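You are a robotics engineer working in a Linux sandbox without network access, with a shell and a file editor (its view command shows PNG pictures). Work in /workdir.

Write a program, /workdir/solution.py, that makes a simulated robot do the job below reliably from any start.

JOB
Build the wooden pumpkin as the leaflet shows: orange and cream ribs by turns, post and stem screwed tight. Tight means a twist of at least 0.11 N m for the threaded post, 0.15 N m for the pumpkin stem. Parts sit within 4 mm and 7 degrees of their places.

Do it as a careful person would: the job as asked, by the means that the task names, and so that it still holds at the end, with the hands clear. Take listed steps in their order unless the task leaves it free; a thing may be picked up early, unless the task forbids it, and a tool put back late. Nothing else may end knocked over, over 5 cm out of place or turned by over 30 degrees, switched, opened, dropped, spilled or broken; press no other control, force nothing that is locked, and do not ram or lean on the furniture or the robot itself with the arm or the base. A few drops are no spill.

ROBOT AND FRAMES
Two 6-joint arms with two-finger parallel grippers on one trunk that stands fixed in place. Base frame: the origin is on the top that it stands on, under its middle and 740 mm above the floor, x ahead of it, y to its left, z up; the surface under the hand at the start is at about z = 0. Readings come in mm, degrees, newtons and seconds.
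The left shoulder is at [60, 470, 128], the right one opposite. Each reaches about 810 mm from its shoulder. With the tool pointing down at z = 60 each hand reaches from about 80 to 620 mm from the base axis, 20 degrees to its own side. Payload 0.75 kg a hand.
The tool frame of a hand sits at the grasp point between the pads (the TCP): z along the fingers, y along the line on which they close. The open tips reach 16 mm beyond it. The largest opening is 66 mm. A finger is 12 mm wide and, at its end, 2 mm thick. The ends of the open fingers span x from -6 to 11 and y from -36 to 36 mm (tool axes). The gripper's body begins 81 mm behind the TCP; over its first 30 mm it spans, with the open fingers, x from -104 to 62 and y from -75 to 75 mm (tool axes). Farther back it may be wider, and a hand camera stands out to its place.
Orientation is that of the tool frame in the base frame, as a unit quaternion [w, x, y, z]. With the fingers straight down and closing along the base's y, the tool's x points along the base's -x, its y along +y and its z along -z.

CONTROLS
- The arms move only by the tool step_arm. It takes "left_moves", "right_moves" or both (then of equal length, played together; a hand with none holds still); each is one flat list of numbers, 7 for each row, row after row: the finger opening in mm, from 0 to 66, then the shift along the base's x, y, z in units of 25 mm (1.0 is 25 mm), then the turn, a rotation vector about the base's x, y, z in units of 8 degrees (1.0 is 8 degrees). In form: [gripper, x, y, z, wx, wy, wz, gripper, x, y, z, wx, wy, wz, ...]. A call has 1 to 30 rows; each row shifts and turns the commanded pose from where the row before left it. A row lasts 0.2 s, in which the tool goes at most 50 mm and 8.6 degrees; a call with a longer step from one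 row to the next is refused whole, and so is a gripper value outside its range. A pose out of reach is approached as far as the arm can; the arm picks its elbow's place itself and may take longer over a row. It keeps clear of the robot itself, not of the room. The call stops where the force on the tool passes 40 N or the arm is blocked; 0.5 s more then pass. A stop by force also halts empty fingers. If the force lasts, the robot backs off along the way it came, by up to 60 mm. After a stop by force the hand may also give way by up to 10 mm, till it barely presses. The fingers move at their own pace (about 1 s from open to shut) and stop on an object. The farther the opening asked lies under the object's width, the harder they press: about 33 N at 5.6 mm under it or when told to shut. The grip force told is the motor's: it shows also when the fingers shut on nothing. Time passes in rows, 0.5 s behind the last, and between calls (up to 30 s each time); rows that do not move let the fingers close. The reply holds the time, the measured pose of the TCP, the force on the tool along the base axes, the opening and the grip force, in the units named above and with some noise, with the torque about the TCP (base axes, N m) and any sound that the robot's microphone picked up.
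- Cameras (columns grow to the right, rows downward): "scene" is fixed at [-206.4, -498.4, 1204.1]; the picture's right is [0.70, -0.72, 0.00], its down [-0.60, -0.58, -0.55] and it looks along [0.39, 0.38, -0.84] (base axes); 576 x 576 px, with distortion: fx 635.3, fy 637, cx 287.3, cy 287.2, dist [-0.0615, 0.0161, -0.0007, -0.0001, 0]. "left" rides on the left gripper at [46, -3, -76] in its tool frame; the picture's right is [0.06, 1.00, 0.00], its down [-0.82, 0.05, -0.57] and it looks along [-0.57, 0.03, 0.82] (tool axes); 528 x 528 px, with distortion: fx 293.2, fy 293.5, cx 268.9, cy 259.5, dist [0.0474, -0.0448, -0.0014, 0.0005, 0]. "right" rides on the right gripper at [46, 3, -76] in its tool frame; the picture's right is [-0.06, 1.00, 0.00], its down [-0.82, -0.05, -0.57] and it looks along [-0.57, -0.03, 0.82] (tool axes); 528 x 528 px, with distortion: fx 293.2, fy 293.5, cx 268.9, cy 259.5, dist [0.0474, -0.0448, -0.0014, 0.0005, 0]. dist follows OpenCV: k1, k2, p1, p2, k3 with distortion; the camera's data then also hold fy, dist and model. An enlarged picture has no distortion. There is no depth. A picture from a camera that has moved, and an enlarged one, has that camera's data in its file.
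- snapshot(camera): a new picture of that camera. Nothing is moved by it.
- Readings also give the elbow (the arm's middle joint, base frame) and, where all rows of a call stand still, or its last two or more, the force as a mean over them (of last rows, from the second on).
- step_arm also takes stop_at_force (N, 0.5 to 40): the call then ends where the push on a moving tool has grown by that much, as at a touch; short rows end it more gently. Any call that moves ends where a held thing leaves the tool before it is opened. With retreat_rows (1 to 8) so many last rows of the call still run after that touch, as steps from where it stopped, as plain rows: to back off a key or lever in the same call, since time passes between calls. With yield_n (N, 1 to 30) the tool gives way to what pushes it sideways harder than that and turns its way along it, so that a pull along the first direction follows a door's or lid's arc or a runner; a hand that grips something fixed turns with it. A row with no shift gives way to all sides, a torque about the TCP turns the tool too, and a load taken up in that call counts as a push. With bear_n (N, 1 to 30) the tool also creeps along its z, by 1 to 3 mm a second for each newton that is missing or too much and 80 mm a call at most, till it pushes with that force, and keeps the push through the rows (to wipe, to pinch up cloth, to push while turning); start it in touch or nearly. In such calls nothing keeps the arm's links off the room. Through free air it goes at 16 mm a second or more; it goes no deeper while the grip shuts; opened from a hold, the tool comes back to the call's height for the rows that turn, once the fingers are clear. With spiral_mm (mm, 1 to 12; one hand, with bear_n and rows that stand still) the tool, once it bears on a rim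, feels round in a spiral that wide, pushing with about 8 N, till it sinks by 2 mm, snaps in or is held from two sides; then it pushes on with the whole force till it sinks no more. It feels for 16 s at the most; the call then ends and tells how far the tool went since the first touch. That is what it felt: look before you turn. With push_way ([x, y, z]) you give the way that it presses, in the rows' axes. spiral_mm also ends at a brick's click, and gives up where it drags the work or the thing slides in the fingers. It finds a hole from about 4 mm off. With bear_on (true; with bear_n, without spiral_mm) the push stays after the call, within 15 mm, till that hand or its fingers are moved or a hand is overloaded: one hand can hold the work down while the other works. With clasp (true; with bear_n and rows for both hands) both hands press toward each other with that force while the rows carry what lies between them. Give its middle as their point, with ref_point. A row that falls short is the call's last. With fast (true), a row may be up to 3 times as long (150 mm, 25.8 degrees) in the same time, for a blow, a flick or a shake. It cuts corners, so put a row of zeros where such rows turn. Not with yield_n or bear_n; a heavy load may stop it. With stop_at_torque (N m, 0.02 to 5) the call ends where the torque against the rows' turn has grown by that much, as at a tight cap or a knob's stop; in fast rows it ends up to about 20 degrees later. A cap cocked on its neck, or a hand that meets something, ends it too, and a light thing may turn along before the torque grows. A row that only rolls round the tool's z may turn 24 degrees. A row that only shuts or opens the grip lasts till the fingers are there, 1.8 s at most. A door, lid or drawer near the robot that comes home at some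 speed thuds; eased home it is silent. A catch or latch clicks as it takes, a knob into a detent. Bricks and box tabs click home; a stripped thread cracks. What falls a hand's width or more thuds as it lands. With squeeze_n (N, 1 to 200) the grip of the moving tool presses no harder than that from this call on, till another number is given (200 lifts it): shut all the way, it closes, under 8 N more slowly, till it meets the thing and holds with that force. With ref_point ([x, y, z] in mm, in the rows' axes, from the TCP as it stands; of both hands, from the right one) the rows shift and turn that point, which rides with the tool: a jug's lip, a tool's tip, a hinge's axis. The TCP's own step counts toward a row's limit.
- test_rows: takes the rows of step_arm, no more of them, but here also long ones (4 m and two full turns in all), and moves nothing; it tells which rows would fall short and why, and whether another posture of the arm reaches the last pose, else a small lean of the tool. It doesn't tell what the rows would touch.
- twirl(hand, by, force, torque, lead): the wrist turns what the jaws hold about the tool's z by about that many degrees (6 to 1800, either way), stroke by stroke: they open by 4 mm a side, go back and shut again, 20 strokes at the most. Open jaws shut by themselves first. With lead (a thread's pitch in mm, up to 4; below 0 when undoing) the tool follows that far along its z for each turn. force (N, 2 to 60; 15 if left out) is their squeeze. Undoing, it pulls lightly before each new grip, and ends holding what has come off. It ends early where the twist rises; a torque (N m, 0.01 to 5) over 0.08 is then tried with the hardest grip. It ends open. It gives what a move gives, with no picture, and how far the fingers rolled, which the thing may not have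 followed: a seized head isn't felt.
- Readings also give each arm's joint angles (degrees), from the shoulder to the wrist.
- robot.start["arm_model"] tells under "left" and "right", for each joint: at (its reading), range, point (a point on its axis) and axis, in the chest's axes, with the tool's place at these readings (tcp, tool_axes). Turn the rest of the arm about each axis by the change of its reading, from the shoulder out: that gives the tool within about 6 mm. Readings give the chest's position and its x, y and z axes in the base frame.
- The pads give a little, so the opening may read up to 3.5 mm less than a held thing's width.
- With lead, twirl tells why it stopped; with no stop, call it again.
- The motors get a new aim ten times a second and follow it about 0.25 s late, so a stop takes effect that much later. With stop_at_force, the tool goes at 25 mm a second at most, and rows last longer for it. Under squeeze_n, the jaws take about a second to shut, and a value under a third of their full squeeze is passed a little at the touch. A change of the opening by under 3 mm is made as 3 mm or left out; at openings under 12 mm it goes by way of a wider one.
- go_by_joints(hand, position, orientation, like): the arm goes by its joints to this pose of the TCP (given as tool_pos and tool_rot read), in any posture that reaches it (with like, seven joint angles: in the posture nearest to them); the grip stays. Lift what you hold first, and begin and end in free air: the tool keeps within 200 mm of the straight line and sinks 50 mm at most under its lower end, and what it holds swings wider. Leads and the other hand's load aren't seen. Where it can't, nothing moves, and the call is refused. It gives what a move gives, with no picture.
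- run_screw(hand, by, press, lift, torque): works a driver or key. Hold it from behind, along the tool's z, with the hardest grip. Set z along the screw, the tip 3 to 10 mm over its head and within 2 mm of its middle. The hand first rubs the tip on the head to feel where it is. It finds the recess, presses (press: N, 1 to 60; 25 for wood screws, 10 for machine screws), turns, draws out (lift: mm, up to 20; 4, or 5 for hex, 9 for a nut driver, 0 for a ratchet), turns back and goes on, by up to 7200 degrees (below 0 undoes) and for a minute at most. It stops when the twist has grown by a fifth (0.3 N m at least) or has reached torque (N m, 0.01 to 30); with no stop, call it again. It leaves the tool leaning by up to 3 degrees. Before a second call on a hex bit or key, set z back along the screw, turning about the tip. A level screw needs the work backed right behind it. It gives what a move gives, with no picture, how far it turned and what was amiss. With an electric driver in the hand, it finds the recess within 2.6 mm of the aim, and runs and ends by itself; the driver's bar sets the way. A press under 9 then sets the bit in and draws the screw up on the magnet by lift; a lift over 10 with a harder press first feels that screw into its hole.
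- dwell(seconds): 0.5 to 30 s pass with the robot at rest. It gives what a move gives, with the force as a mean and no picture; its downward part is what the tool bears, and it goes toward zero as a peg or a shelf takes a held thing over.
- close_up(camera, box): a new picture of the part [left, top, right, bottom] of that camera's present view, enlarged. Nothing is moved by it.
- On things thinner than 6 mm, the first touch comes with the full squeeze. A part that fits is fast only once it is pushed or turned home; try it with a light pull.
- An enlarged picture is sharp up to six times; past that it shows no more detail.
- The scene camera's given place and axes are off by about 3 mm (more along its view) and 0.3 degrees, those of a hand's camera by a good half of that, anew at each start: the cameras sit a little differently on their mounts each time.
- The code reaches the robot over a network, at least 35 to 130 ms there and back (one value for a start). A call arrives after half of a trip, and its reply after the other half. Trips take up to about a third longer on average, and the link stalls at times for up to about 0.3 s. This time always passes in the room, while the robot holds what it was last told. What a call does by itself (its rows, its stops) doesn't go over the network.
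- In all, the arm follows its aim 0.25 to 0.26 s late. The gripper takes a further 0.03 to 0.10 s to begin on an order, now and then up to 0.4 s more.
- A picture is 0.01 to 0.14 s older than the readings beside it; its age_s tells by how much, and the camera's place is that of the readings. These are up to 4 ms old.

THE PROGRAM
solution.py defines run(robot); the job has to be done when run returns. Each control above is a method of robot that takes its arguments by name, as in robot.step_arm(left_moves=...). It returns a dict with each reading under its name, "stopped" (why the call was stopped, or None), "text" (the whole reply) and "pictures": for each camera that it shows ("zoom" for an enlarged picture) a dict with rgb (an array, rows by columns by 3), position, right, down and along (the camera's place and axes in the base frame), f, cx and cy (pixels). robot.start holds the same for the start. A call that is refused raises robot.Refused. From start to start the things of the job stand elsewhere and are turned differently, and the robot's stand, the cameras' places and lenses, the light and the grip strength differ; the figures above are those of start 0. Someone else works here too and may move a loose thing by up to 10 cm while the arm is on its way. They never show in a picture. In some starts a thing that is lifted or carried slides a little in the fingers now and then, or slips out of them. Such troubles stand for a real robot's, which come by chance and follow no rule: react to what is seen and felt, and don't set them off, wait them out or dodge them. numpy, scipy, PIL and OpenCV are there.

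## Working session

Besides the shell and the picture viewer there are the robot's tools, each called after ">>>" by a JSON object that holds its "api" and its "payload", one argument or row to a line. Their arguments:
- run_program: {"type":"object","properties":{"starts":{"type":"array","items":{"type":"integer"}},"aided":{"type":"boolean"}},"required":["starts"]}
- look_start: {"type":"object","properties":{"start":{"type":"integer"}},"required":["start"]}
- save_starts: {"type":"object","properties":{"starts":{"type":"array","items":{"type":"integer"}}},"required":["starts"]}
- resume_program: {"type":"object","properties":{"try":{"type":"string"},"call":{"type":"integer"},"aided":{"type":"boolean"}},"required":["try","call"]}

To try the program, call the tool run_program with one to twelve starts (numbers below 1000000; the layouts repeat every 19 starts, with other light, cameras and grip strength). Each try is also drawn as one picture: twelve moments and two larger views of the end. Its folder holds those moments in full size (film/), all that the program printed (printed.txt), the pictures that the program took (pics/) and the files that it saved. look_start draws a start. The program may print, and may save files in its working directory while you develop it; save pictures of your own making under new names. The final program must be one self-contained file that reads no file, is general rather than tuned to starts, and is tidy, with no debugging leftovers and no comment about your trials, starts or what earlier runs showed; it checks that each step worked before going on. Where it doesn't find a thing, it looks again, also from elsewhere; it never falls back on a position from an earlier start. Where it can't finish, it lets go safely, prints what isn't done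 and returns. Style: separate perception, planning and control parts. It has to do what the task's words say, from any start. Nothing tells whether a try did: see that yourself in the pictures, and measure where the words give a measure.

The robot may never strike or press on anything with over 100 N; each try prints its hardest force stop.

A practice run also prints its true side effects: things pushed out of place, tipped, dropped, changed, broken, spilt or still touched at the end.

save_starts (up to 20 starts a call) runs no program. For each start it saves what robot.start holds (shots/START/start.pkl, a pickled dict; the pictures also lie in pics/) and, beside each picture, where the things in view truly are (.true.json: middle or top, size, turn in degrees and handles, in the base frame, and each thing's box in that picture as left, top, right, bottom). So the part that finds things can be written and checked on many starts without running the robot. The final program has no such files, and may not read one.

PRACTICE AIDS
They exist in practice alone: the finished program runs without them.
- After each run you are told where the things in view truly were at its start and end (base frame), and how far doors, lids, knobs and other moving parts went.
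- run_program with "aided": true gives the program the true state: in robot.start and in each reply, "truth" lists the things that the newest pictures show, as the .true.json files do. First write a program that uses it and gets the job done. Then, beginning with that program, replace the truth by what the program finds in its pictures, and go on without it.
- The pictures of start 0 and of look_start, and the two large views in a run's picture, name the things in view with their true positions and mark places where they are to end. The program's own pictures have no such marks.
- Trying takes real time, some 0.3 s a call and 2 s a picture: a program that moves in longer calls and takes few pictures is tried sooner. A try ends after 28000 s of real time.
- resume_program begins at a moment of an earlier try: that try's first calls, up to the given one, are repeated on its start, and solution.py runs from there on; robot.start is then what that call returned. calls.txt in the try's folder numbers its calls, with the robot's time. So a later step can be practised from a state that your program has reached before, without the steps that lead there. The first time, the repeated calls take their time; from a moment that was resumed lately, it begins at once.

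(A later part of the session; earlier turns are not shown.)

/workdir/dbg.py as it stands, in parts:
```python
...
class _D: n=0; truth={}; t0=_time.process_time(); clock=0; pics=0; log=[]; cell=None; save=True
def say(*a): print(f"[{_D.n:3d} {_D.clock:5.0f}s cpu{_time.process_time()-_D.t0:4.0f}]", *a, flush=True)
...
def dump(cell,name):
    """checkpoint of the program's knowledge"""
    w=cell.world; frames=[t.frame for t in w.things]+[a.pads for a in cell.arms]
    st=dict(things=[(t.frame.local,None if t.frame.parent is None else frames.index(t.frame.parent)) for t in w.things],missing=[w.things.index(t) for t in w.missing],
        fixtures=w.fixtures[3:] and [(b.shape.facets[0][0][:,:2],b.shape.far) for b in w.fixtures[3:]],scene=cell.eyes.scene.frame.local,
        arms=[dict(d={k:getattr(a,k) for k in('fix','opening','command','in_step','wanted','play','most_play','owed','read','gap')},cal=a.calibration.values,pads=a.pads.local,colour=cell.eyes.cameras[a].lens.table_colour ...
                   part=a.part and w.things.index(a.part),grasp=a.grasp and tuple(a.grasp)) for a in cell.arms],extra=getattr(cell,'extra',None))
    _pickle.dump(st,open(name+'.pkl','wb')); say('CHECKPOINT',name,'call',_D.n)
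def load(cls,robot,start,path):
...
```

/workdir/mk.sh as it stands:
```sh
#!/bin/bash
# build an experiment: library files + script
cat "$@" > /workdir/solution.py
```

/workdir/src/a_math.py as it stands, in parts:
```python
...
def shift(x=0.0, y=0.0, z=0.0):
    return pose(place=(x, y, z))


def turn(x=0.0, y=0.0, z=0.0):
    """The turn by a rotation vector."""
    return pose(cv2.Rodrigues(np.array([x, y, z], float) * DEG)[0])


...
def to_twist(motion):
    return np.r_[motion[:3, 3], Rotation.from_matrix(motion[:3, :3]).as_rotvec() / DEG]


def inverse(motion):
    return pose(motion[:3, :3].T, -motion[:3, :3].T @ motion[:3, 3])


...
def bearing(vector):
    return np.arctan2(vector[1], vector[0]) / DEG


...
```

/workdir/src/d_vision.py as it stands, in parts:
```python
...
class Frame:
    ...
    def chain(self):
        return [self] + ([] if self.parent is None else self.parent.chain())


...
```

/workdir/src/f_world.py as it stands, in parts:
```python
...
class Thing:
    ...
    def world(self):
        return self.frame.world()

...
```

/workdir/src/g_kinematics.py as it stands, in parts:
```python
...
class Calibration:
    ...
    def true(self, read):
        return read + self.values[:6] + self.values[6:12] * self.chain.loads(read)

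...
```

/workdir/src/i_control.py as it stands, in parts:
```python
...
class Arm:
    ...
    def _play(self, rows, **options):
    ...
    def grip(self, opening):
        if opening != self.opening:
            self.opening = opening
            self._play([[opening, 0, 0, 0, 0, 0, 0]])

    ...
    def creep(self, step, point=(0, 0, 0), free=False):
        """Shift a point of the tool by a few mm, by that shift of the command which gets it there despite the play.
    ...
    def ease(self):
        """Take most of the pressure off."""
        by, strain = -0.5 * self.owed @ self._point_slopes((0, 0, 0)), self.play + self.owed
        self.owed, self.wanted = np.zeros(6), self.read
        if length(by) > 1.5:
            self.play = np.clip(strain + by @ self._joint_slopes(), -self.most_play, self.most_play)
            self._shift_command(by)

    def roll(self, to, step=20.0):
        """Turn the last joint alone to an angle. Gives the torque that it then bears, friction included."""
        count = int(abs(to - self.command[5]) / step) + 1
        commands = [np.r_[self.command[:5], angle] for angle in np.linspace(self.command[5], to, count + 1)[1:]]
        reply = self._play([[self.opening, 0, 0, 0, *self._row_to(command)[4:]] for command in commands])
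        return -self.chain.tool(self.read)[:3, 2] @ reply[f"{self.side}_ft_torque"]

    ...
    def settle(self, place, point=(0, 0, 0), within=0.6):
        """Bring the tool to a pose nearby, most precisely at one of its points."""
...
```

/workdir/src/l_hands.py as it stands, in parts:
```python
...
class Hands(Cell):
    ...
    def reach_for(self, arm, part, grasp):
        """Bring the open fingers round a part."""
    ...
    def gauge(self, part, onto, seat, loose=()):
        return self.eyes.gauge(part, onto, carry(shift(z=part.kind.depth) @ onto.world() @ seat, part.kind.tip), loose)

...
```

```bash
cd /workdir && d=$(ls -d runs/* | tail -1); grep -e MOUNTED -e " in \[" -e "pick " -e TROUBLE $d/printed.txt | cut -c1-130 | tail -22; awk '/pick .* crown/{f=1} f' $d/printed.txt | grep -v -e CHECKP | cut -c1-190 | sed -e 's/\[0\.[0-9]* *0\.[0-9]* *0\..*\]$//' | head -100
```

```text
[451   581s cpu  33]    MOUNTED orange rib 0.7178770949720671 [-0.64  8.71  0.8   2.55  0.14 -0.36]
[451   581s cpu  33] pick right orange rib
[509   642s cpu  36]    in [  0.07   0.71 -15.41] [-0.64 -0.04  0.59  0.47  0.23  0.42]
[515   647s cpu  37]    MOUNTED orange rib 0.922509225092251 [-0.17  0.28  0.72 -0.16 -0.04  0.41]
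[515   647s cpu  37] pick left cream rib
[574   720s cpu  40]    in [ -0.04   0.08 -15.34] [-0.02  0.13  0.66 -0.19 -0.18  0.17]
[580   726s cpu  40]    MOUNTED cream rib 0.900990099009901 [-0.1   0.03  0.73  0.2  -0.36 -0.09]
[580   726s cpu  40] pick left cream rib
[652   803s cpu  44]    in [  0.55   0.23 -15.43] [-0.69 -0.23  0.56 -1.12 -1.59 -0.63]
[658   809s cpu  45]    MOUNTED cream rib 0.9556213017751479 [-0.49 -0.55  0.29 -0.37  0.05 -0.48]
[658   809s cpu  45] pick right cream rib
[719   886s cpu  48]    in [  0.16   0.41 -15.16] [-0.33  0.15  0.84  0.92 -0.59  0.58]
[725   891s cpu  49]    MOUNTED cream rib 0.921875 [-0.56  0.4   0.61  0.05 -0.1   0.5 ]
[725   891s cpu  49] pick right cream rib
[773   946s cpu  53]    in [ -2.93  -2.6  -14.18] [ 3.25 -0.47  1.8   0.42 -2.33  0.01]
[779   951s cpu  53]    MOUNTED cream rib 0.8350515463917526 [ 1.85  0.35  0.88 -1.59 -1.18  0.03]
[779   951s cpu  54] pick left crown
[835  1018s cpu  58]    in [  0.5   -0.05 -22.77] [ 0.04 -0.59  1.24 -0.54 -0.63  0.47]
[841  1024s cpu  58]    MOUNTED crown 0.8102893890675241 [-0.14 -0.66  1.68 -0.56 -0.12 -2.84]
[841  1024s cpu  59] pick right stem
[889  1083s cpu  63]    in [ 0.31 -0.48 -6.3 ] [ 0.58 -0.01  6.69  0.89 -1.64 -0.71]
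[895  1089s cpu  64]    MOUNTED stem 0.7527272727272727 [ 0.5  -0.17  7.32 -0.88 -1.13 -0.72]
[779   951s cpu  54] pick left crown
[779   951s cpu  54] reach_for left crown
[781   954s cpu  54]   fit f0781_106 crown:0.73 | crown[-0.6 -1.9 -0.   0.   0.  -0.1] left[-0.6 -0.3 -0.7 -0.   0.2  0.1]
[783   961s cpu  54]   fit f0783_107 crown:0.92 | crown[ 0.9  0.2 -0.  -0.  -0.  -0.2] left[ 0.7 -0.1 -1.1  0.1  0.3  0.1]
[797   976s cpu  54] hover left post
[804   994s cpu  55]   fit f0804_108 crown:0.60/0.91/0.34 base:0.11/0.87/0.00 rib:0.91/0.76/0.70 rib:0.87/0.00/0.00 rib:0.67/0.76/0.79 rib:0.88/0.80/0.83 rib:0.87/0.78/0.72 rib:0.83/0.00/0.8
[804   994s cpu  55]    offset [2.02 1.42 5.98] [ 0.31 -0.14  0.81] doubt 0.43 pads [-0.51  1.16  0.15  0.95  0.17  0.09]
[812  1000s cpu  56]   fit f0812_109 crown:0.59/0.91/0.65 base:0.11/0.88/0.00 rib:0.91/0.76/0.68 rib:0.85/0.11/0.00 rib:0.11/0.68/0.82 rib:0.89/0.64/0.80 rib:0.87/0.75/0.73 rib:0.85/0.11/0.8
[812  1000s cpu  56]    offset [ 0.14  0.19 15.68] [ 0.05 -0.79  0.8 ] doubt 0.24 pads [-0.46  1.18  0.11  1.35 -0.25  0.16]
[818  1004s cpu  57]   fit f0818_110 crown:0.58/0.91/0.58 base:0.11/0.86/0.00 rib:0.89/0.74/0.65 rib:0.83/0.00/0.00 rib:0.73/0.77/0.78 rib:0.88/0.68/0.82 rib:0.83/0.81/0.71 rib:0.82/0.20/0.8
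[819  1006s cpu  57]    pushed [ 0.14 -0.31  2.07] over 0.0 [  7.4 -12.    2.6] 56.8 
[820  1006s cpu  57]    pushed [ 0.14 -0.42  1.77] over 1.7 [  7.6 -11.5   3.4] 56.8 
[821  1008s cpu  57]    pushed [-0.16  0.32  1.06] over 3.0 [ 2.4 -3.3  0.1] 56.8 
[822  1008s cpu  57]    pushed [ 0.14  0.13 -2.34] over 0.0 [  7.7 -12.2   3.4] 56.8 
[823  1010s cpu  57]    pushed [ 0.23 -0.28 -2.94] over 1.4 [  9.  -12.2   3.6] 56.8 
[824  1011s cpu  57]    pushed [ 0.13 -0.15 -6.45] over 0.0 [ 5.4 -9.7  2. ] 56.8 
[825  1012s cpu  57]    pushed [ 0.44 -0.59 -6.55] over 3.0 [  7.2 -10.5   3. ] 56.8 
[826  1013s cpu  57]    pushed [ 0.22 -0.69 -8.75] over 0.0 [  6.4 -10.7   4.5] 56.8 
[827  1014s cpu  57]    pushed [  0.12  -0.76 -11.96] over 0.0 [ 3.4 -4.7  0.2] 56.8 
[828  1014s cpu  57]    pushed [  0.32  -0.76 -15.07] over 0.0 [  6.1 -10.3   4.6] 56.8 
[829  1016s cpu  57]    pushed [  0.41  -0.31 -21.08] over 0.0 [  9.2 -14.    3. ] 56.8 
[830  1016s cpu  57]    pushed [  0.12  -0.43 -22.08] over 2.0 [ 10.1 -15.5   4.4] 56.8 
[831  1018s cpu  57]    pushed [  0.24  -0.58 -22.08] over 5.0 [  7.8 -13.1   5.4] 56.8 
[832  1018s cpu  57]    pushed [  0.24  -0.58 -22.08] over 8.0 [ 3.1 -4.9  3.6] 56.8 
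[835  1018s cpu  58]   fit f0835_111 crown:0.56/0.91/0.63 base:0.20/0.85/0.00 rib:0.89/0.78/0.62 rib:0.80/0.00/0.00 rib:0.82/0.83/0.09 rib:0.89/0.73/0.80 rib:0.71/0.55/0.09 rib:0.76/0.20/0.7
[835  1018s cpu  58]    in [  0.5   -0.05 -22.77] [ 0.04 -0.59  1.24 -0.54 -0.63  0.47]
[835  1018s cpu  58] release left post
[841  1024s cpu  58]   fit f0841_112 crown:0.66/0.92/0.76 base:0.10/0.78/0.00 rib:0.89/0.75/0.57 rib:0.88/0.79/0.20 rib:0.84/0.79/0.71 rib:0.88/0.87/0.79 rib:0.85/0.60/0.35 rib:0.78/0.76/0.8
[841  1024s cpu  58]    MOUNTED crown 0.8102893890675241 [-0.14 -0.66  1.68 -0.56 -0.12 -2.84]
[841  1024s cpu  59] pick right stem
[841  1024s cpu  59] reach_for right stem
[843  1029s cpu  59]   fit f0843_113 stem:0.68 | stem[  0.7   0.3   0.   -0.   -0.  -10.6]
[846  1033s cpu  59]   fit f0846_114 stem:0.82 | stem[ 0.3 -0.2  0.  -0.  -0.   6.8]
[859  1048s cpu  59] hover right post
[865  1065s cpu  60]   fit f0865_115 stem:0.78/0.79/0.84 base:0.20/0.00/0.64 rib:0.79/0.57/0.93 rib:0.87/0.00/0.55 rib:0.00/0.00/0.91 rib:0.89/0.29/0.00 rib:0.00/0.44/0.86 rib:0.00/0.65/0.65
[865  1065s cpu  60]    offset [ 1.76  7.07 17.44] [ 1.19 -0.11 -0.22] doubt 0.11 pads [-0.36 -0.15  0.68  0.48 -0.95  0.03]
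[873  1071s cpu  61]   fit f0873_116 stem:0.78/0.73/0.79 base:0.20/0.00/0.57 rib:0.83/0.52/0.93 rib:0.86/0.00/0.19 rib:0.00/0.00/0.86 rib:0.88/0.00/0.00 rib:0.00/0.06/0.61 rib:0.00/0.65/0.67
[873  1071s cpu  61]    offset [-1.16 -0.88 15.14] [ 0.34  0.4  -0.56] doubt 0.17 pads [-0.51 -0.07  0.97  0.49 -0.93  0.06]
[879  1075s cpu  62]   fit f0879_117 stem:0.78/0.72/0.80 base:0.20/0.00/0.61 rib:0.88/0.52/0.83 rib:0.84/0.00/0.00 rib:0.00/0.00/0.80 rib:0.89/0.41/0.00 rib:0.00/0.11/0.57 rib:0.00/0.65/0.65
[880  1077s cpu  62]    pushed [0.45 0.93 2.88] over 0.0 [3.4 9.2 4.4] 22.6 
[881  1078s cpu  62]    pushed [-0.42 -0.52  0.57] over 0.0 [ 5.9 11.4  3. ] 22.6 
[882  1079s cpu  62]    pushed [ 0.49 -0.29 -3.63] over 0.0 [ 6.2 10.5  2.9] 22.6 
[883  1080s cpu  62]    pushed [ 0.48 -0.2  -6.13] over 0.0 [6.1 9.4 2.5] 22.6 
[884  1081s cpu  62]    pushed [ 0.45 -0.07 -6.22] over 3.0 [ 4.4 12.4  5.7] 22.6 
[885  1082s cpu  62]    pushed [ 0.49  0.04 -6.22] over 5.9 [ 7.  10.9  7.1] 22.6 
[886  1083s cpu  62]    pushed [ 0.57  0.17 -6.31] over 8.8 [ 4.8 11.1  8. ] 22.6 
[889  1083s cpu  63]   fit f0889_118 stem:0.70/0.71/0.79 base:0.11/0.00/0.60 rib:0.83/0.52/0.78 rib:0.77/0.00/0.00 rib:0.00/0.44/0.79 rib:0.87/0.60/0.00 rib:0.00/0.11/0.39 rib:0.00/0.61/0.67
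[889  1083s cpu  63]    in [ 0.31 -0.48 -6.3 ] [ 0.58 -0.01  6.69  0.89 -1.64 -0.71]
[889  1083s cpu  63] release right post
[895  1089s cpu  64]   fit f0895_119 stem:0.78/0.63/0.75 base:0.20/0.00/0.50 rib:0.88/0.62/0.78 rib:0.89/0.00/0.80 rib:0.57/0.40/0.78 rib:0.87/0.60/0.86 rib:0.00/0.11/0.40 rib:0.18/0.65/0.67
[895  1089s cpu  64]    MOUNTED stem 0.7527272727272727 [ 0.5  -0.17  7.32 -0.88 -1.13 -0.72]
[895  1089s cpu  64] reach_for right stem
[897  1092s cpu  64]   fit f0897_120 base:0.69 rib:0.93 rib:0.90 rib:0.89 rib:0.88 rib:0.60 rib:0.71 rib:0.73 rib:0.86 post:0.47 crown:0.93 stem:0.76 | base[-1.5 -0.5 -0.   0.  -0.   0.1] or
[899  1096s cpu  64]   fit f0899_121 base:0.82 rib:0.88 rib:0.82 rib:0.79 rib:0.90 rib:0.70 rib:0.89 rib:0.88 rib:0.80 post:0.00 crown:0.91 stem:0.76 | orange rib[ 0.   0.1  0.1 -0.1  0.4  0
[912  1108s cpu  65]   fit f0912_122 stem:0.31/0.61/0.88 base:0.11/0.00/0.64 rib:0.82/0.59/0.11 rib:0.76/0.00/0.79 rib:0.00/0.47/0.60 rib:0.85/0.62/0.91 rib:0.00/0.56/0.71 rib:0.00/0.68/0.89
[912  1108s cpu  65]    at [  0.78   1.02   7.08   0.02   0.68 -60.72]
[936  1136s cpu  65]    free 
[941  1142s cpu  66]   fit f0941_123 stem:0.00/0.79/0.83 base:0.11/0.00/0.66 rib:0.85/0.57/0.11 rib:0.73/0.00/0.81 rib:0.00/0.47/0.57 rib:0.89/0.55/0.90 rib:0.00/0.44/0.31 rib:0.00/0.65/0.88
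[941  1142s cpu  66]    at [  0.95   1.08   5.77   1.1    0.7  -60.72]
[965  1169s cpu  66]    free 
[970  1175s cpu  67]   fit f0970_124 stem:0.31/0.79/0.73 base:0.11/0.00/0.63 rib:0.86/0.62/0.27 rib:0.73/0.00/0.80 rib:0.00/0.47/0.62 rib:0.86/0.50/0.89 rib:0.00/0.55/0.32 rib:0.00/0.65/0.89
[970  1175s cpu  67]    at [  0.65   1.15   4.6    0.78  -0.11 -60.73]
[994  1204s cpu  67]    free 
[1000  1209s cpu  68]   fit f1000_125 stem:0.29/0.74/0.84 base:0.11/0.00/0.66 rib:0.88/0.57/0.00 rib:0.74/0.00/0.81 rib:0.00/0.47/0.62 rib:0.89/0.60/0.90 rib:0.00/0.58/0.38 rib:0.00/0.69/0.8
[1000  1209s cpu  68]    at [  0.74   1.31   3.94   0.05   0.94 -60.72]
[1023  1237s cpu  68]    free 
[1028  1242s cpu  69]   fit f1028_126 stem:0.22/0.82/0.75 base:0.11/0.00/0.69 rib:0.85/0.57/0.11 rib:0.84/0.00/0.79 rib:0.00/0.53/0.50 rib:0.89/0.50/0.90 rib:0.00/0.53/0.25 rib:0.00/0.65/0.8
[1028  1242s cpu  69]    at [  0.7    0.99   2.07   2.1    0.7  -60.73]
[1041  1258s cpu  69]    free 
[1046  1260s cpu  70]   fit f1046_127 stem:0.00/0.68/0.65 base:0.11/0.00/0.65 rib:0.89/0.64/0.87 rib:0.35/0.00/0.11 rib:0.00/0.57/0.59 rib:0.87/0.64/0.77 rib:0.00/0.50/0.90 rib:0.00/0.71/0.2
[1046  1260s cpu  70]    at [  0.03   0.16   1.41  -0.57   0.71 -60.72]
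[1056  1272s cpu  70] STOPPED step_arm stopped in row 2 (right hand): the held thing left the tool; the commanded pose is now the measured one
[1056  1272s cpu  70] NOTE step_arm stopped in row 2 (right hand) : the held thing left the tool; the commanded pose is now the measured one
Traceback (most recent call last):
  File "solution.py", line 1920, in run
    c.mount(w.stem,w.post,[shift(z=137)]); dump(c,'stem'); c.again=False; c.tighten(w.stem,w.post,shift(z=137),STEM_TWIST); dump(c,'tight')
                                                                          ~~~~~~~~~^^^^^^^^^^^^^^^^^^^^^^^^^^^^^^^^^^^^^^^
  File "solution.py", line 1812, in tighten
    say("   TWIST", self.screw_down(arm, part, onto, seat, twist))
                    ~~~~~~~~~~~~~~~^^^^^^^^^^^^^^^^^^^^^^^^^^^^^^
  File "solution.py", line 1774, in screw_down
    twists = np.array([arm.roll(arm.command[5] + 5, step=3) for _ in range(8)]) - np.median(free)
                       ~~~~~~~~^^^^^^^^^^^^^^^^^^^^^^^^^^^^
  File "solution.py", line 1303, in roll
    reply = self._play([[self.opening, 0, 0, 0, *self._row_to(command)[4:]] for command in commands])
  File "solution.py", line 1213, in _play
    raise Trouble(f"the {self.side} arm stopped: {reply['stopped'] or 'out of reach'}")
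<run_path>.Trouble: the right arm stopped: stopped in row 2 (right hand): the held thing left the tool; the commanded pose is now the measured one

                                                                                                                                                                                              
```

View /workdir/runs/027_start1/film.png

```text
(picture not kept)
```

```bash
cd /workdir && d=$(ls -d runs/* | tail -1); grep -e " free " $d/printed.txt | tail -5; grep -e "f0445" -e f0451 -e f0453 -e f0456 -e f0476 -e f0773 -e f0779 -e f0804 $d/printed.txt | cut -c1-700; python3 mont.py m.png 1 1500 $d/f0445*.jpg $d/f0451*.jpg 2>/dev/null; cat mont.py; ls $d | grep -v jpg
```

```text
[936  1136s cpu  65]    free [0.18 0.14 0.13 0.14 0.14 0.11 0.13 0.17 0.12 0.09 0.1  0.13 0.14 0.1  0.15 0.18]
[965  1169s cpu  66]    free [0.15 0.18 0.14 0.13 0.14 0.14 0.08 0.15 0.12 0.16 0.14 0.12 0.16 0.14 0.11 0.12]
[994  1204s cpu  67]    free [0.16 0.13 0.11 0.16 0.18 0.12 0.1  0.14 0.13 0.11 0.1  0.11 0.16 0.14 0.1  0.12]
[1023  1237s cpu  68]    free [0.12 0.15 0.13 0.14 0.08 0.11 0.1  0.16 0.1  0.12 0.12 0.15 0.1  0.15 0.13 0.13]
[1041  1258s cpu  69]    free [0.12 0.12 0.15 0.1  0.15 0.13 0.13 0.14 0.14 0.14 0.16 0.16 0.14 0.13 0.18 0.33]
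[445   577s cpu  33]   fit f0445_68 rib:0.79/0.84/0.87 base:0.56/0.74/0.77 rib:0.84/0.00/0.00 rib:0.87/0.00/0.73 post:0.88/0.87/0.38 | left[-0.7 -0.1 -0.  -0.1  0.1  0. ]
[451   581s cpu  33]   fit f0451_69 rib:0.55/0.78/0.62 base:0.60/0.72/0.85 rib:0.85/0.00/0.00 rib:0.85/0.00/0.63 post:0.89/0.84/0.52 | orange rib[ 0.2  7.7 -0.1  2.3  0.1 -0.6] orange rib[-0.3  0.2  0.6  0.  -0.2 -0. ] left[ 0.2 -0.1 -0.7 -0.1  0.  -0.1]
[453   586s cpu  34]   fit f0453_70 rack:0.85 rib:0.89 rib:0.94 rib:0.86 | short rack[ 0.6  1.1  0.  -0.   0.   0.2] cream rib[0.  0.  0.1 0.  0.9 0.2]
[476   616s cpu  35]   fit f0476_72 rib:0.68/0.86/0.84 base:0.40/0.77/0.85 rib:0.60/0.50/0.78 rib:0.45/0.71/0.38 rib:0.11/0.84/0.18 post:0.83/0.92/0.78 | pads[ 0.5 -0.4 -0.9 -0.2 -0.9 -0.1] right[-0.8 -0.8  0.  -0.1 -0.4 -0. ] base[ 1.4  0.7 -0.  -0.   0.  -0.2] orange rib[ 0.1 -0.  -0.7  0.1 -0.   0.5] orange rib[ 0.9 -0.6 -0.2  1.8  0.9 -2.1] post[ 0.2  0.  -0.3  0.7 -0.3  0. ] cam[ 0.   0.  -2.   0.1  0.1 -0. ]
[773   946s cpu  53]   fit f0773_104 rib:0.70/0.54/0.90 base:0.71/0.57/0.76 rib:0.82/0.84/0.74 rib:0.33/0.88/0.00 rib:0.00/0.20/0.00 rib:0.77/0.94/0.00 rib:0.00/0.38/0.00 rib:0.00/0.25/0.00 rib:0.00/0.80/0.71 post:0.00/0.92/0.00 | pads[-1.7 -0.  -1.2  0.6  2.6  0.2] orange rib[-0.1  0.  -0.2  0.   0.8 -0.3] cream rib[-0.  -0.   0.   0.7 -0.1  0.2]
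[779   951s cpu  53]   fit f0779_105 rib:0.70/0.70/0.89 base:0.68/0.52/0.76 rib:0.90/0.72/0.85 rib:0.50/0.84/0.00 rib:0.00/0.20/0.00 rib:0.81/0.94/0.33 rib:0.00/0.38/0.00 rib:0.00/0.38/0.00 rib:0.00/0.28/0.81 post:0.71/0.91/0.66 | cream rib[-0.8  0.3 -1.2 -2.   1.   0. ] orange rib[ 0.7  0.2  0.6 -0.1 -0.5 -0.1] orange rib[ 0.7 -0.1  0.4  0.2 -0.5 -0.1] cam[ 0.   0.   1.2 -0.  -0.   0. ]
[804   994s cpu  55]   fit f0804_108 crown:0.60/0.91/0.34 base:0.11/0.87/0.00 rib:0.91/0.76/0.70 rib:0.87/0.00/0.00 rib:0.67/0.76/0.79 rib:0.88/0.80/0.83 rib:0.87/0.78/0.72 rib:0.83/0.00/0.80 rib:0.89/0.65/0.76 rib:0.90/0.83/0.72 post:0.80/0.00/0.67 | pads[-0.5  1.2  0.1  0.9  0.2  0.1] base[-0.1 -1.   0.  -0.  -0.  -0.2] orange rib[ 0.3  0.6 -0.2  0.  -0.8  0.5] cream rib[ 0.2 -0.1 -0.7  0.3 -0.2 -0.1] orange rib[ 0.7  0.1  0.4 -1.9 -0.  -0. ] cream rib[-0.4 -0.6  0.  -2.1 -1.1  0.1] cam[ 0.1  0.2  3.1 -0.   0.   0. ] right[ 2.1  0.8  2.5  0.1 -0.3 -0.3]
import sys, numpy as np
from PIL import Image
def mont(files,out,cols=3,size=None):
    ims=[Image.open(f).convert('RGB') if isinstance(f,str) else Image.fromarray(f) for f in files]
    if size is None: size=max(max(i.size) for i in ims)
    rows=(len(ims)+cols-1)//cols
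    M=Image.new('RGB',(cols*size,rows*size))
    for k,i in enumerate(ims):
        s=size/max(i.size)
        M.paste(i.resize((int(i.size[0]*s),int(i.size[1]*s)),Image.LANCZOS),((k%cols)*size,(k//cols)*size))
    M.save(out)
if __name__=='__main__':
    mont(sys.argv[4:],sys.argv[1],int(sys.argv[2]),int(sys.argv[3]) or None)
calls.txt
creeps.pkl
crown.pkl
film
film.png
pics
post.pkl
printed.txt
rib0.pkl
rib1.pkl
rib2.pkl
rib3.pkl
rib4.pkl
rib5.pkl
rib6.pkl
rib7.pkl
solution.py
stem.pkl
survey.pkl
```

```bash
cd /workdir && cat > vs.py <<'E'
import sys,cv2,glob,numpy as np
d=sorted(glob.glob('runs/*'))[-1] if not sys.argv[1].startswith('runs') else sys.argv.pop(1)
ims=[cv2.imread(f) for t in sys.argv[1:] for f in sorted(glob.glob(f'{d}/f{int(t):04d}_*.jpg'))[-1:]]
w=max(i.shape[1] for i in ims)
rows=[];cur=[]
tiles=[i[:,k:k+528] for i in ims for k in range(0,i.shape[1],528)]
c=3 if len(tiles)>2 else len(tiles)
while len(tiles)%c: tiles.append(tiles[0]*0)
cv2.imwrite('m.png',np.vstack([np.hstack(tiles[k:k+c]) for k in range(0,len(tiles),c)]))
E
python3 vs.py 445 451
```

```text
(no output)
```

View /workdir/m.png

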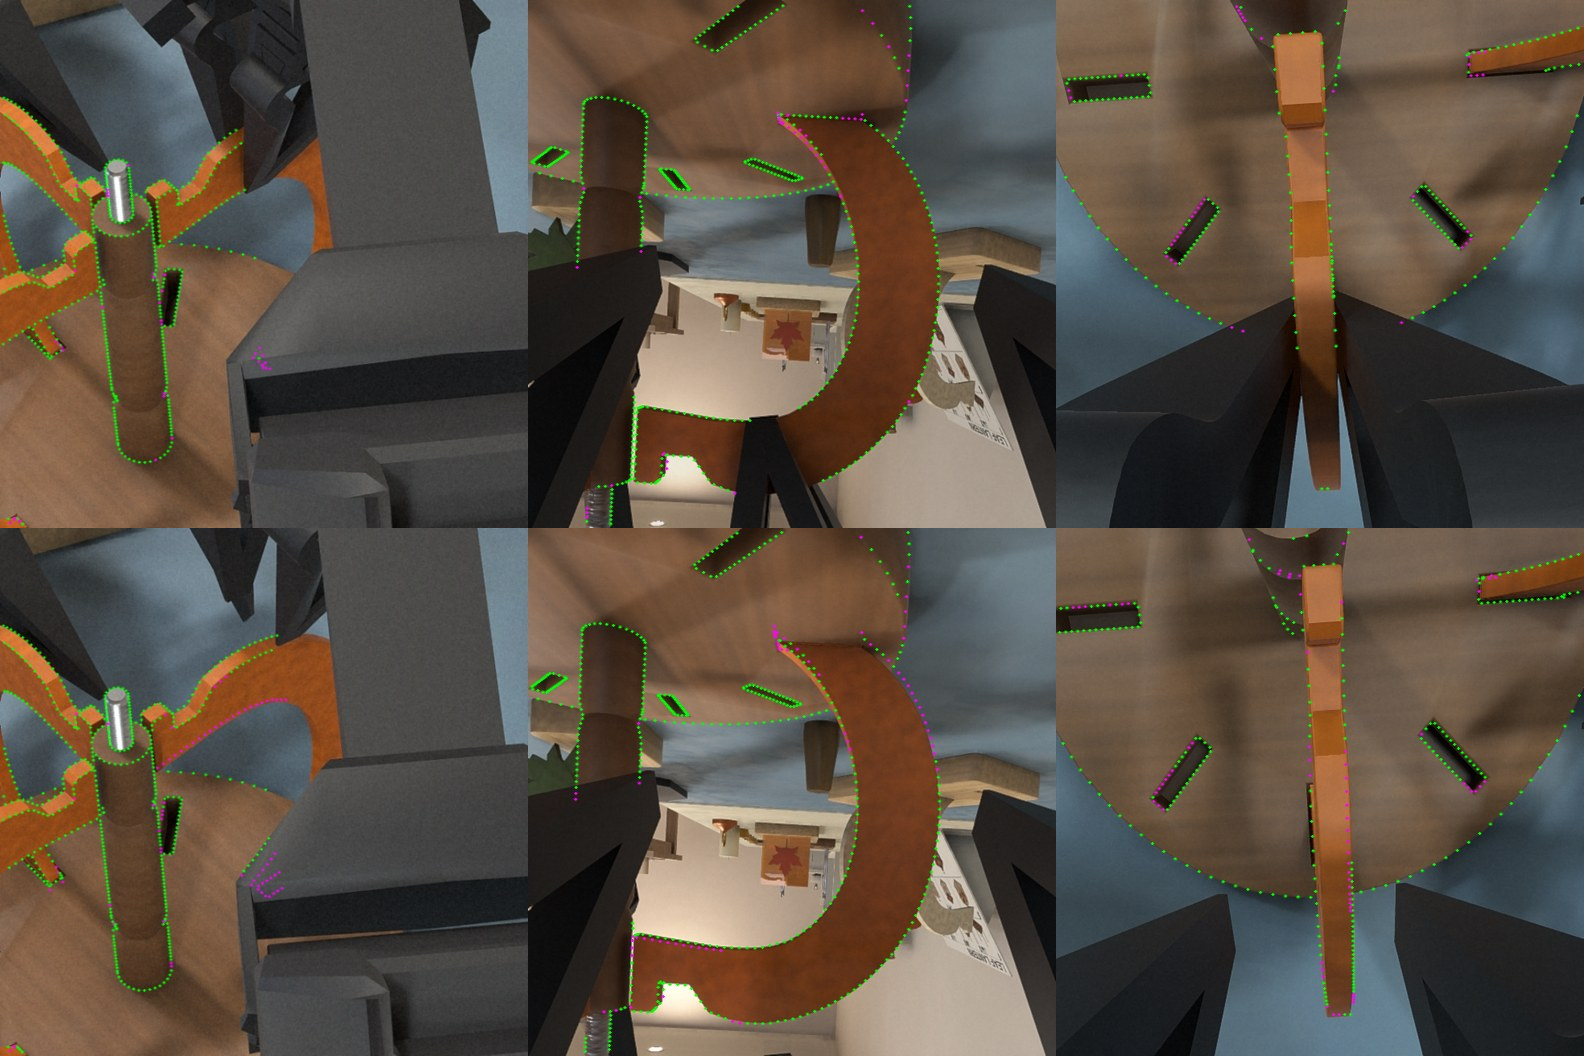

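```bash
cd /workdir && cat > x8.py <<'E'
def run(robot):
    c=load(Job,robot,1,'/workdir/runs/027_start1/stem.pkl'); w=c.world; arm=c.arms[1]; part=w.stem; onto=w.post; seat=shift(z=137); _D.save=False
    def tq(n):
        r=arm._play([[arm.opening]+[0]*6]*n); return round(float(-arm.chain.tool(arm.read)[:3,2]@r['right_ft_torque']),3)
    try:
        grasp=part.kind.grasps[0]; c.reach_for(arm,part,grasp); arm.grip(grasp.width+16)
        arm.roll(-160)
        say('open',[(round(arm.roll(arm.command[5]+15,8),2),tq(4),tq(10)) for k in range(20)])
        say(_D.move['text'][-600:])
        for stroke in range(6):
            arm.roll(-160); c.gauge(part,onto,seat,loose=[part]); say('at',to_twist(inverse(onto.world()@seat)@part.world()))
            tool=part.world()@grasp.place
            arm.settle(tool@turn(z=bearing((inverse(tool)@arm.tool.world())[:3,0])),within=0.7); arm.grip(0.0); arm.creep((0,0,-3))
            if stroke==4: dump(c,'last'); break
            say([(round(arm.roll(arm.command[5]+15,8),2),tq(4)) for k in range(21)])
            arm.ease(); arm.grip(grasp.width+16)
        n=0
        for k in range(80):
            a=arm.roll(arm.command[5]+(4 if n else 10),4); t=tq(4); say(round(arm.command[5]),round(a,2),t,arm.gap,arm.tool.world()[:3,3],arm.force)
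            n+=t>0.18
            if n>10: break
    except Exception: print(_tb.format_exc())
    print(' '*1500)
E
./mk.sh src/[a-y]_*.py dbg.py x8.py; grep -n "CHECKPOINT stem" runs/027_start1/printed.txt
```

```text
388:[895  1089s cpu  64] CHECKPOINT stem call 895
```

>>> {"api": "resume_program", "payload": {
  "try": "027_start1",
  "call": 895,
  "aided": true
}}

```text
start 1: the program ran to its end; ended at 1546 s after 362 calls; force stops 0; side effects: rp stem is still touched; picture: runs/028_start1/film.png
truly, at the start (base frame, mm): round pumpkin base middle [252.0, -18.0, 19.0], turned -87.0 degrees; orange rib middle [427.0, 394.0, 78.0], turned 163.0 degrees; cream rib middle [402.0, 310.0, 78.0], turned 163.0 degrees; orange rib middle [415.0, 352.0, 78.0], turned 163.0 degrees; cream rib middle [450.0, -313.0, 78.0], turned 143.0 degrees; orange rib middle [477.0, -278.0, 78.0], turned 143.0 degrees; cream rib middle [389.0, 268.0, 78.0], turned 163.0 degrees; orange rib middle [423.0, -348.0, 78.0], turned 143.0 degrees; cream rib middle [397.0, -383.0, 78.0], turned 143.0 degrees; green crown middle [158.0, 149.0, 11.0], turned -96.0 degrees; wooden leaf middle [149.0, -188.0, 43.0], turned -178.0 degrees; wooden leaf middle [151.0, -232.0, 43.0], turned -178.0 degrees; threaded post middle [370.0, 228.0, 81.0], turned 73.0 degrees; pumpkin stem middle [327.0, -186.0, 22.0], turned 73.0 degrees; short rib rack middle [432.0, -327.0, 11.0], turned -127.0 degrees; long rib rack middle [396.0, 312.0, 11.0], turned -107.0 degrees
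truly, at the end (base frame, mm): round pumpkin base middle [258.0, -30.0, 19.0], turned -95.0 degrees; orange rib middle [195.0, -25.0, 80.0], turned 175.0 degrees; cream rib middle [305.0, 11.0, 80.0], turned 41.0 degrees; orange rib middle [265.0, 33.0, 80.0], turned 85.0 degrees; cream rib middle [299.0, -78.0, 80.0], turned -49.0 degrees; orange rib middle [321.0, -33.0, 80.0], turned -5.0 degrees; cream rib middle [217.0, 18.0, 80.0], turned 130.0 degrees; orange rib middle [253.0, -93.0, 80.0], turned -94.0 degrees; cream rib middle [209.0, -71.0, 80.0], turned -140.0 degrees; green crown middle [258.0, -30.0, 153.0], turned -98.0 degrees; wooden leaf middle [149.0, -188.0, 43.0], turned -178.0 degrees; wooden leaf middle [151.0, -232.0, 43.0], turned -178.0 degrees; threaded post middle [258.0, -30.0, 99.0], turned 130.0 degrees; pumpkin stem middle [258.0, -30.0, 186.0], turned 113.0 degrees; leaf block middle [173.0, -210.0, 11.0], turned -88.0 degrees; long rib rack middle [395.0, 312.0, 11.0], turned -107.0 degrees
 -0.3]
[362  1546s cpu   6] STOPPED step_arm stopped in row 1 (right hand): the held thing left the tool; the commanded pose is now the measured one
[362  1546s cpu   6] NOTE step_arm stopped in row 1 (right hand) : the held thing left the tool; the commanded pose is now the measured one
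Traceback (most recent call last):
  File "solution.py", line 1929, in run
    a=arm.roll(arm.command[5]+(4 if n else 10),4); t=tq(4); say(round(arm.command[5]),round(a,2),t,arm.gap,arm.tool.world()[:3,3],arm.force)
                                                     ~~^^^
  File "solution.py", line 1914, in tq
    r=arm._play([[arm.opening]+[0]*6]*n); return round(float(-arm.chain.tool(arm.read)[:3,2]@r['right_ft_torque']),3)
  File "solution.py", line 1213, in _play
    raise Trouble(f"the {self.side} arm stopped: {reply['stopped'] or 'out of reach'}")
<run_path>.Trouble: the right arm stopped: stopped in row 1 (right hand): the held thing left the tool; the commanded pose is now the measured one
```

```bash
cd /workdir && d=$(ls -d runs/* | tail -1); grep -v "  fit" $d/printed.txt | sed 's/np.float64//g' | cut -c1-700 | head -70
```

```text
[ 71  1203s cpu   1] open [((0.07), 0.137, 0.138), ((0.12), 0.112, 0.101), ((0.13), 0.102, 0.112), ((0.11), 0.122, 0.102), ((0.1), 0.081, 0.123), ((0.14), 0.122, 0.121), ((0.07), 0.089, 0.1), ((0.1), 0.103, 0.082), ((0.12), 0.127, 0.088), ((0.1), 0.057, 0.097), ((0.1), 0.088, 0.098), ((0.1), 0.082, 0.097), ((0.09), 0.128, 0.068), ((0.12), 0.098, 0.078), ((0.11), 0.14, 0.119), ((0.11), 0.138, 0.067), ((0.12), 0.143, 0.113), ((0.09), 0.126, 0.107), ((0.11), 0.134, 0.116), ((0.08), 0.114, 0.123)]
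[ 71  1203s cpu   1] 0
left_joint angles: [36.6, -1.8, 0.0, 102.1, 58.7, 68.1, -85.3]
left_elbow: [100.0, 439.9, 430.2]
right_tool_pos: [244.3, -22.5, 197.3]
right_tool_rot: [-0.019, 0.587, 0.809, -0.001]
right_ft_force: [-2.9, -4.6, -2.5]
right_mean force: [-2.28, -4.94, -3.45]
right_ft_torque: [0.08, -0.01, 0.12]
right_opening: 38.8
right_finger_force: 0.1
right_joint angles: [66.8, 25.6, 0.0, 59.8, 2.1, 94.2, 138.9]
right_elbow: [132.0, -301.1, 373.0]
right joints allow a turn about the tool's z of: [30.0, -310.0]
chest position: [-0.0, 0.1, 128.0]
chest axes: [[1.0, 0.0, 0.0], [0.0, 1.0, 0.0], [0.0, 0.0, 1.0]]
[ 75  1207s cpu   2] at [  0.66   0.94   6.95   0.11   1.01 -60.72]
[122  1262s cpu   2] [((0.14), 0.089), ((0.11), 0.097), ((0.13), 0.077), ((0.18), 0.118), ((0.11), 0.119), ((0.13), 0.119), ((0.1), 0.105), ((0.15), 0.068), ((0.14), 0.1), ((0.14), 0.09), ((0.13), 0.139), ((0.13), 0.097), ((0.12), 0.106), ((0.16), 0.159), ((0.15), 0.131), ((0.14), 0.145), ((0.14), 0.117), ((0.15), 0.081), ((0.15), 0.108), ((0.12), 0.131), ((0.14), 0.18)]
[128  1268s cpu   3] at [  0.8    1.25   5.61   0.82   0.88 -60.72]
[176  1325s cpu   3] [((0.09), 0.128), ((0.14), 0.108), ((0.13), 0.112), ((0.13), 0.155), ((0.13), 0.149), ((0.11), 0.139), ((0.12), 0.097), ((0.15), 0.157), ((0.11), 0.125), ((0.11), 0.137), ((0.12), 0.116), ((0.13), 0.134), ((0.14), 0.076), ((0.1), 0.131), ((0.13), 0.1), ((0.12), 0.138), ((0.14), 0.122), ((0.13), 0.11), ((0.12), 0.111), ((0.14), 0.118), ((0.14), 0.15)]
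[182  1331s cpu   4] at [  0.78   1.08   4.27   2.29   0.64 -60.73]
[228  1386s cpu   4] [((0.16), 0.119), ((0.16), 0.135), ((0.11), 0.108), ((0.14), 0.085), ((0.15), 0.134), ((0.12), 0.118), ((0.13), 0.133), ((0.12), 0.095), ((0.14), 0.153), ((0.16), 0.14), ((0.14), 0.152), ((0.15), 0.147), ((0.14), 0.092), ((0.1), 0.129), ((0.14), 0.112), ((0.14), 0.144), ((0.11), 0.137), ((0.16), 0.14), ((0.1), 0.131), ((0.13), 0.121), ((0.17), 0.104)]
[234  1392s cpu   5] at [  0.71   1.28   3.83  -0.3   -0.18 -60.74]
[285  1452s cpu   5] [((0.12), 0.118), ((0.1), 0.154), ((0.15), 0.175), ((0.16), 0.155), ((0.16), 0.145), ((0.17), 0.121), ((0.15), 0.124), ((0.13), 0.141), ((0.16), 0.125), ((0.1), 0.155), ((0.11), 0.1), ((0.15), 0.149), ((0.12), 0.163), ((0.12), 0.174), ((0.12), 0.121), ((0.12), 0.171), ((0.16), 0.157), ((0.15), 0.133), ((0.13), 0.126), ((0.13), 0.199), ((0.12), 0.14)]
[290  1457s cpu   6] at [  0.9    1.39   1.35  -0.08   1.12 -60.74]
[296  1464s cpu   6] CHECKPOINT last call 296
[298  1467s cpu   6] -151 0.17 0.101 22.6 [252.5 -28.2 187.4] [4.1 8.5 5.4]
[300  1469s cpu   6] -141 0.1 0.116 22.6 [252.4 -28.3 187.4] [-2.5 -2.   0.8]
[302  1472s cpu   6] -131 0.12 0.132 22.6 [252.3 -28.1 187.5] [0.2 3.1 1. ]
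[304  1474s cpu   6] -121 0.14 0.089 22.6 [252.2 -27.9 187.5] [-1.9 -4.3 -0.3]
[306  1477s cpu   6] -111 0.13 0.134 22.6 [252.3  -27.7  187.49] [1.6 8.3 3.2]
[308  1480s cpu   6] -101 0.16 0.11 22.6 [252.1 -27.4 187.5] [-0.2  2.5  0.5]
[310  1482s cpu   6] -91 0.17 0.123 22.6 [252.1  -27.3  187.51] [-2.8 -2.2  0. ]
[312  1485s cpu   6] -81 0.13 0.096 22.6 [252.3  -27.1  187.51] [1.5 6.5 3. ]
[314  1487s cpu   6] -71 0.1 0.074 22.6 [252.3 -27.  187.5] [-1.8  1.2  0.9]
[316  1490s cpu   6] -61 0.11 0.062 22.4 [252.6  -26.9  187.51] [-1.2  0.4  0.5]
[318  1492s cpu   6] -51 0.18 0.111 22.4 [252.7 -27.2 187.5] [-1.3  0.5 -0.6]
[320  1495s cpu   6] -41 0.12 0.093 22.4 [252.9 -27.2 187.5] [0.7 1.5 0.1]
[322  1498s cpu   6] -31 0.17 0.076 22.4 [253.1  -27.31 187.49] [-2.6 -3.4  0. ]
[324  1500s cpu   6] -21 0.13 0.122 22.4 [253.5  -27.31 187.7 ] [-0.2  2.1 -0.4]
[326  1503s cpu   6] -11 0.14 0.095 22.4 [253.6  -27.41 187.7 ] [2.6 8.  2. ]
[328  1506s cpu   6] -1 0.13 0.11 22.4 [253.8  -27.52 187.59] [1.8 6.8 1.3]
[330  1508s cpu   6] 9 0.19 0.115 22.4 [253.79 -27.72 187.59] [1.4 3.8 0.3]
[332  1511s cpu   6] 19 0.17 0.138 22.4 [253.79 -27.82 187.58] [-1.2 -1.5  0.1]
[334  1513s cpu   6] 29 0.12 0.142 22.4 [253.89 -27.92 187.49] [0.3 1.4 0. ]
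[336  1516s cpu   6] 39 0.22 0.142 22.4 [253.99 -28.02 187.49] [1.6 5.4 2.2]
[338  1518s cpu   6] 49 0.25 0.169 22.4 [253.99 -28.12 187.49] [2.2 6.  2.3]
[340  1521s cpu   6] 59 0.35 0.182 22.4 [253.59 -28.21 187.39] [4.6 9.9 4.5]
[342  1523s cpu   6] 63 0.38 0.291 22.6 [253.39 -28.31 187.38] [3.1 7.9 4.7]
[344  1526s cpu   6] 67 0.33 0.207 22.6 [252.69 -28.31 187.28] [3.  8.1 5.3]
[346  1528s cpu   6] 71 0.35 0.253 22.8 [252.1  -28.2  187.28] [-0.4  1.6 -0.4]
[348  1530s cpu   6] 75 0.33 0.175 22.8 [251.5  -28.19 187.29] [0.8 2.7 0.7]
[350  1533s cpu   6] 79 0.11 0.148 22.6 [250.5  -27.79 187.49] [-0.4  3.1  0.6]
[352  1535s cpu   6] 83 0.25 0.15 22.4 [249.9  -27.28 187.5 ] [-0.7  3.1  0.7]
[354  1537s cpu   6] 87 0.2 0.195 21.8 [249.31 -26.37 187.51] [2.3 8.1 4. ]
[356  1540s cpu   6] 91 0.26 0.233 21.6 [248.5  -26.37 187.4 ] [-1.3  1.1  1. ]
[358  1542s cpu   6] 95 0.28 0.265 21.6 [247.91 -25.86 187.61] [-0.9  3.   0. ]
[360  1544s cpu   6] 99 0.14 0.099 19.6 [246.61 -24.35 187.9 ] [-3.7 -3.7 -0.3]
[362  1546s cpu   6] STOPPED step_arm stopped in row 1 (right hand): the held thing left the tool; the commanded pose is now the measured one
[362  1546s cpu   6] NOTE step_arm stopped in row 1 (right hand) : the held thing left the tool; the commanded pose is now the measured one
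Traceback (most recent call last):
  File "solution.py", line 1929, in run
    a=arm.roll(arm.command[5]+(4 if n else 10),4); t=tq(4); say(round(arm.command[5]),round(a,2),t,arm.gap,arm.tool.world()[:3,3],arm.force)
                                                     ~~^^^
  File "solution.py", line 1914, in tq
    r=arm._play([[arm.opening]+[0]*6]*n); return round(float(-arm.chain.tool(arm.read)[:3,2]@r['right_ft_torque']),3)
  File "solution.py", line 1213, in _play
    raise Trouble(f"the {self.side} arm stopped: {reply['stopped'] or 'out of reach'}")
<run_path>.Trouble: the right arm stopped: stopped in row 1 (right hand): the held thing left the tool; the commanded pose is now the measured one
```

```bash
cd /workdir && python3 - <<'E'
import json,glob
d=json.load(open(glob.glob('shots/1/pics/*scene*.true.json')[0]))
print([k for k in d]); 
for t in d['things']:
    if any(w in t['name'] for w in('crown','stem','post','base','leaf')): print({k:v for k,v in t.items() if k!='box'})
for k in d:
    if k!='things': print(k,d[k])
E
ls runs/028_start1/film | tail -3
```

```text
['time_s', 'things']
{'name': 'round pumpkin base', 'centre': [252.0, -18.0, 19.0], 'size': [195.0, 195.0, 38.0], 'yaw': -87.0, 'tilt': 0, 'foot_top_z': [0.0, 38.0]}
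{'name': 'green crown', 'centre': [158.0, 149.0, 11.0], 'size': [58.0, 58.0, 21.0], 'yaw': -96.0, 'tilt': 0, 'foot_top_z': [0.0, 21.0]}
{'name': 'wooden leaf', 'centre': [149.0, -188.0, 43.0], 'size': [55.0, 6.0, 67.0], 'yaw': -178.0, 'tilt': 3, 'foot_top_z': [8.0, 78.0]}
{'name': 'wooden leaf', 'centre': [151.0, -232.0, 43.0], 'size': [55.0, 6.0, 67.0], 'yaw': -178.0, 'tilt': 3, 'foot_top_z': [8.0, 78.0]}
{'name': 'threaded post', 'centre': [370.0, 228.0, 81.0], 'size': [20.0, 20.0, 150.0], 'yaw': 73.0, 'tilt': 0, 'foot_top_z': [6.0, 157.0]}
{'name': 'pumpkin stem', 'centre': [327.0, -186.0, 22.0], 'size': [25.0, 24.0, 44.0], 'yaw': 73.0, 'tilt': 0, 'foot_top_z': [0.0, 44.0]}
time_s 0.0
09_1115s.png
10_1302s.png
11_1546s.png
```

```bash
cd /workdir && python3 vs.py runs/027_start1 841 895
```

```text
(no output)
```

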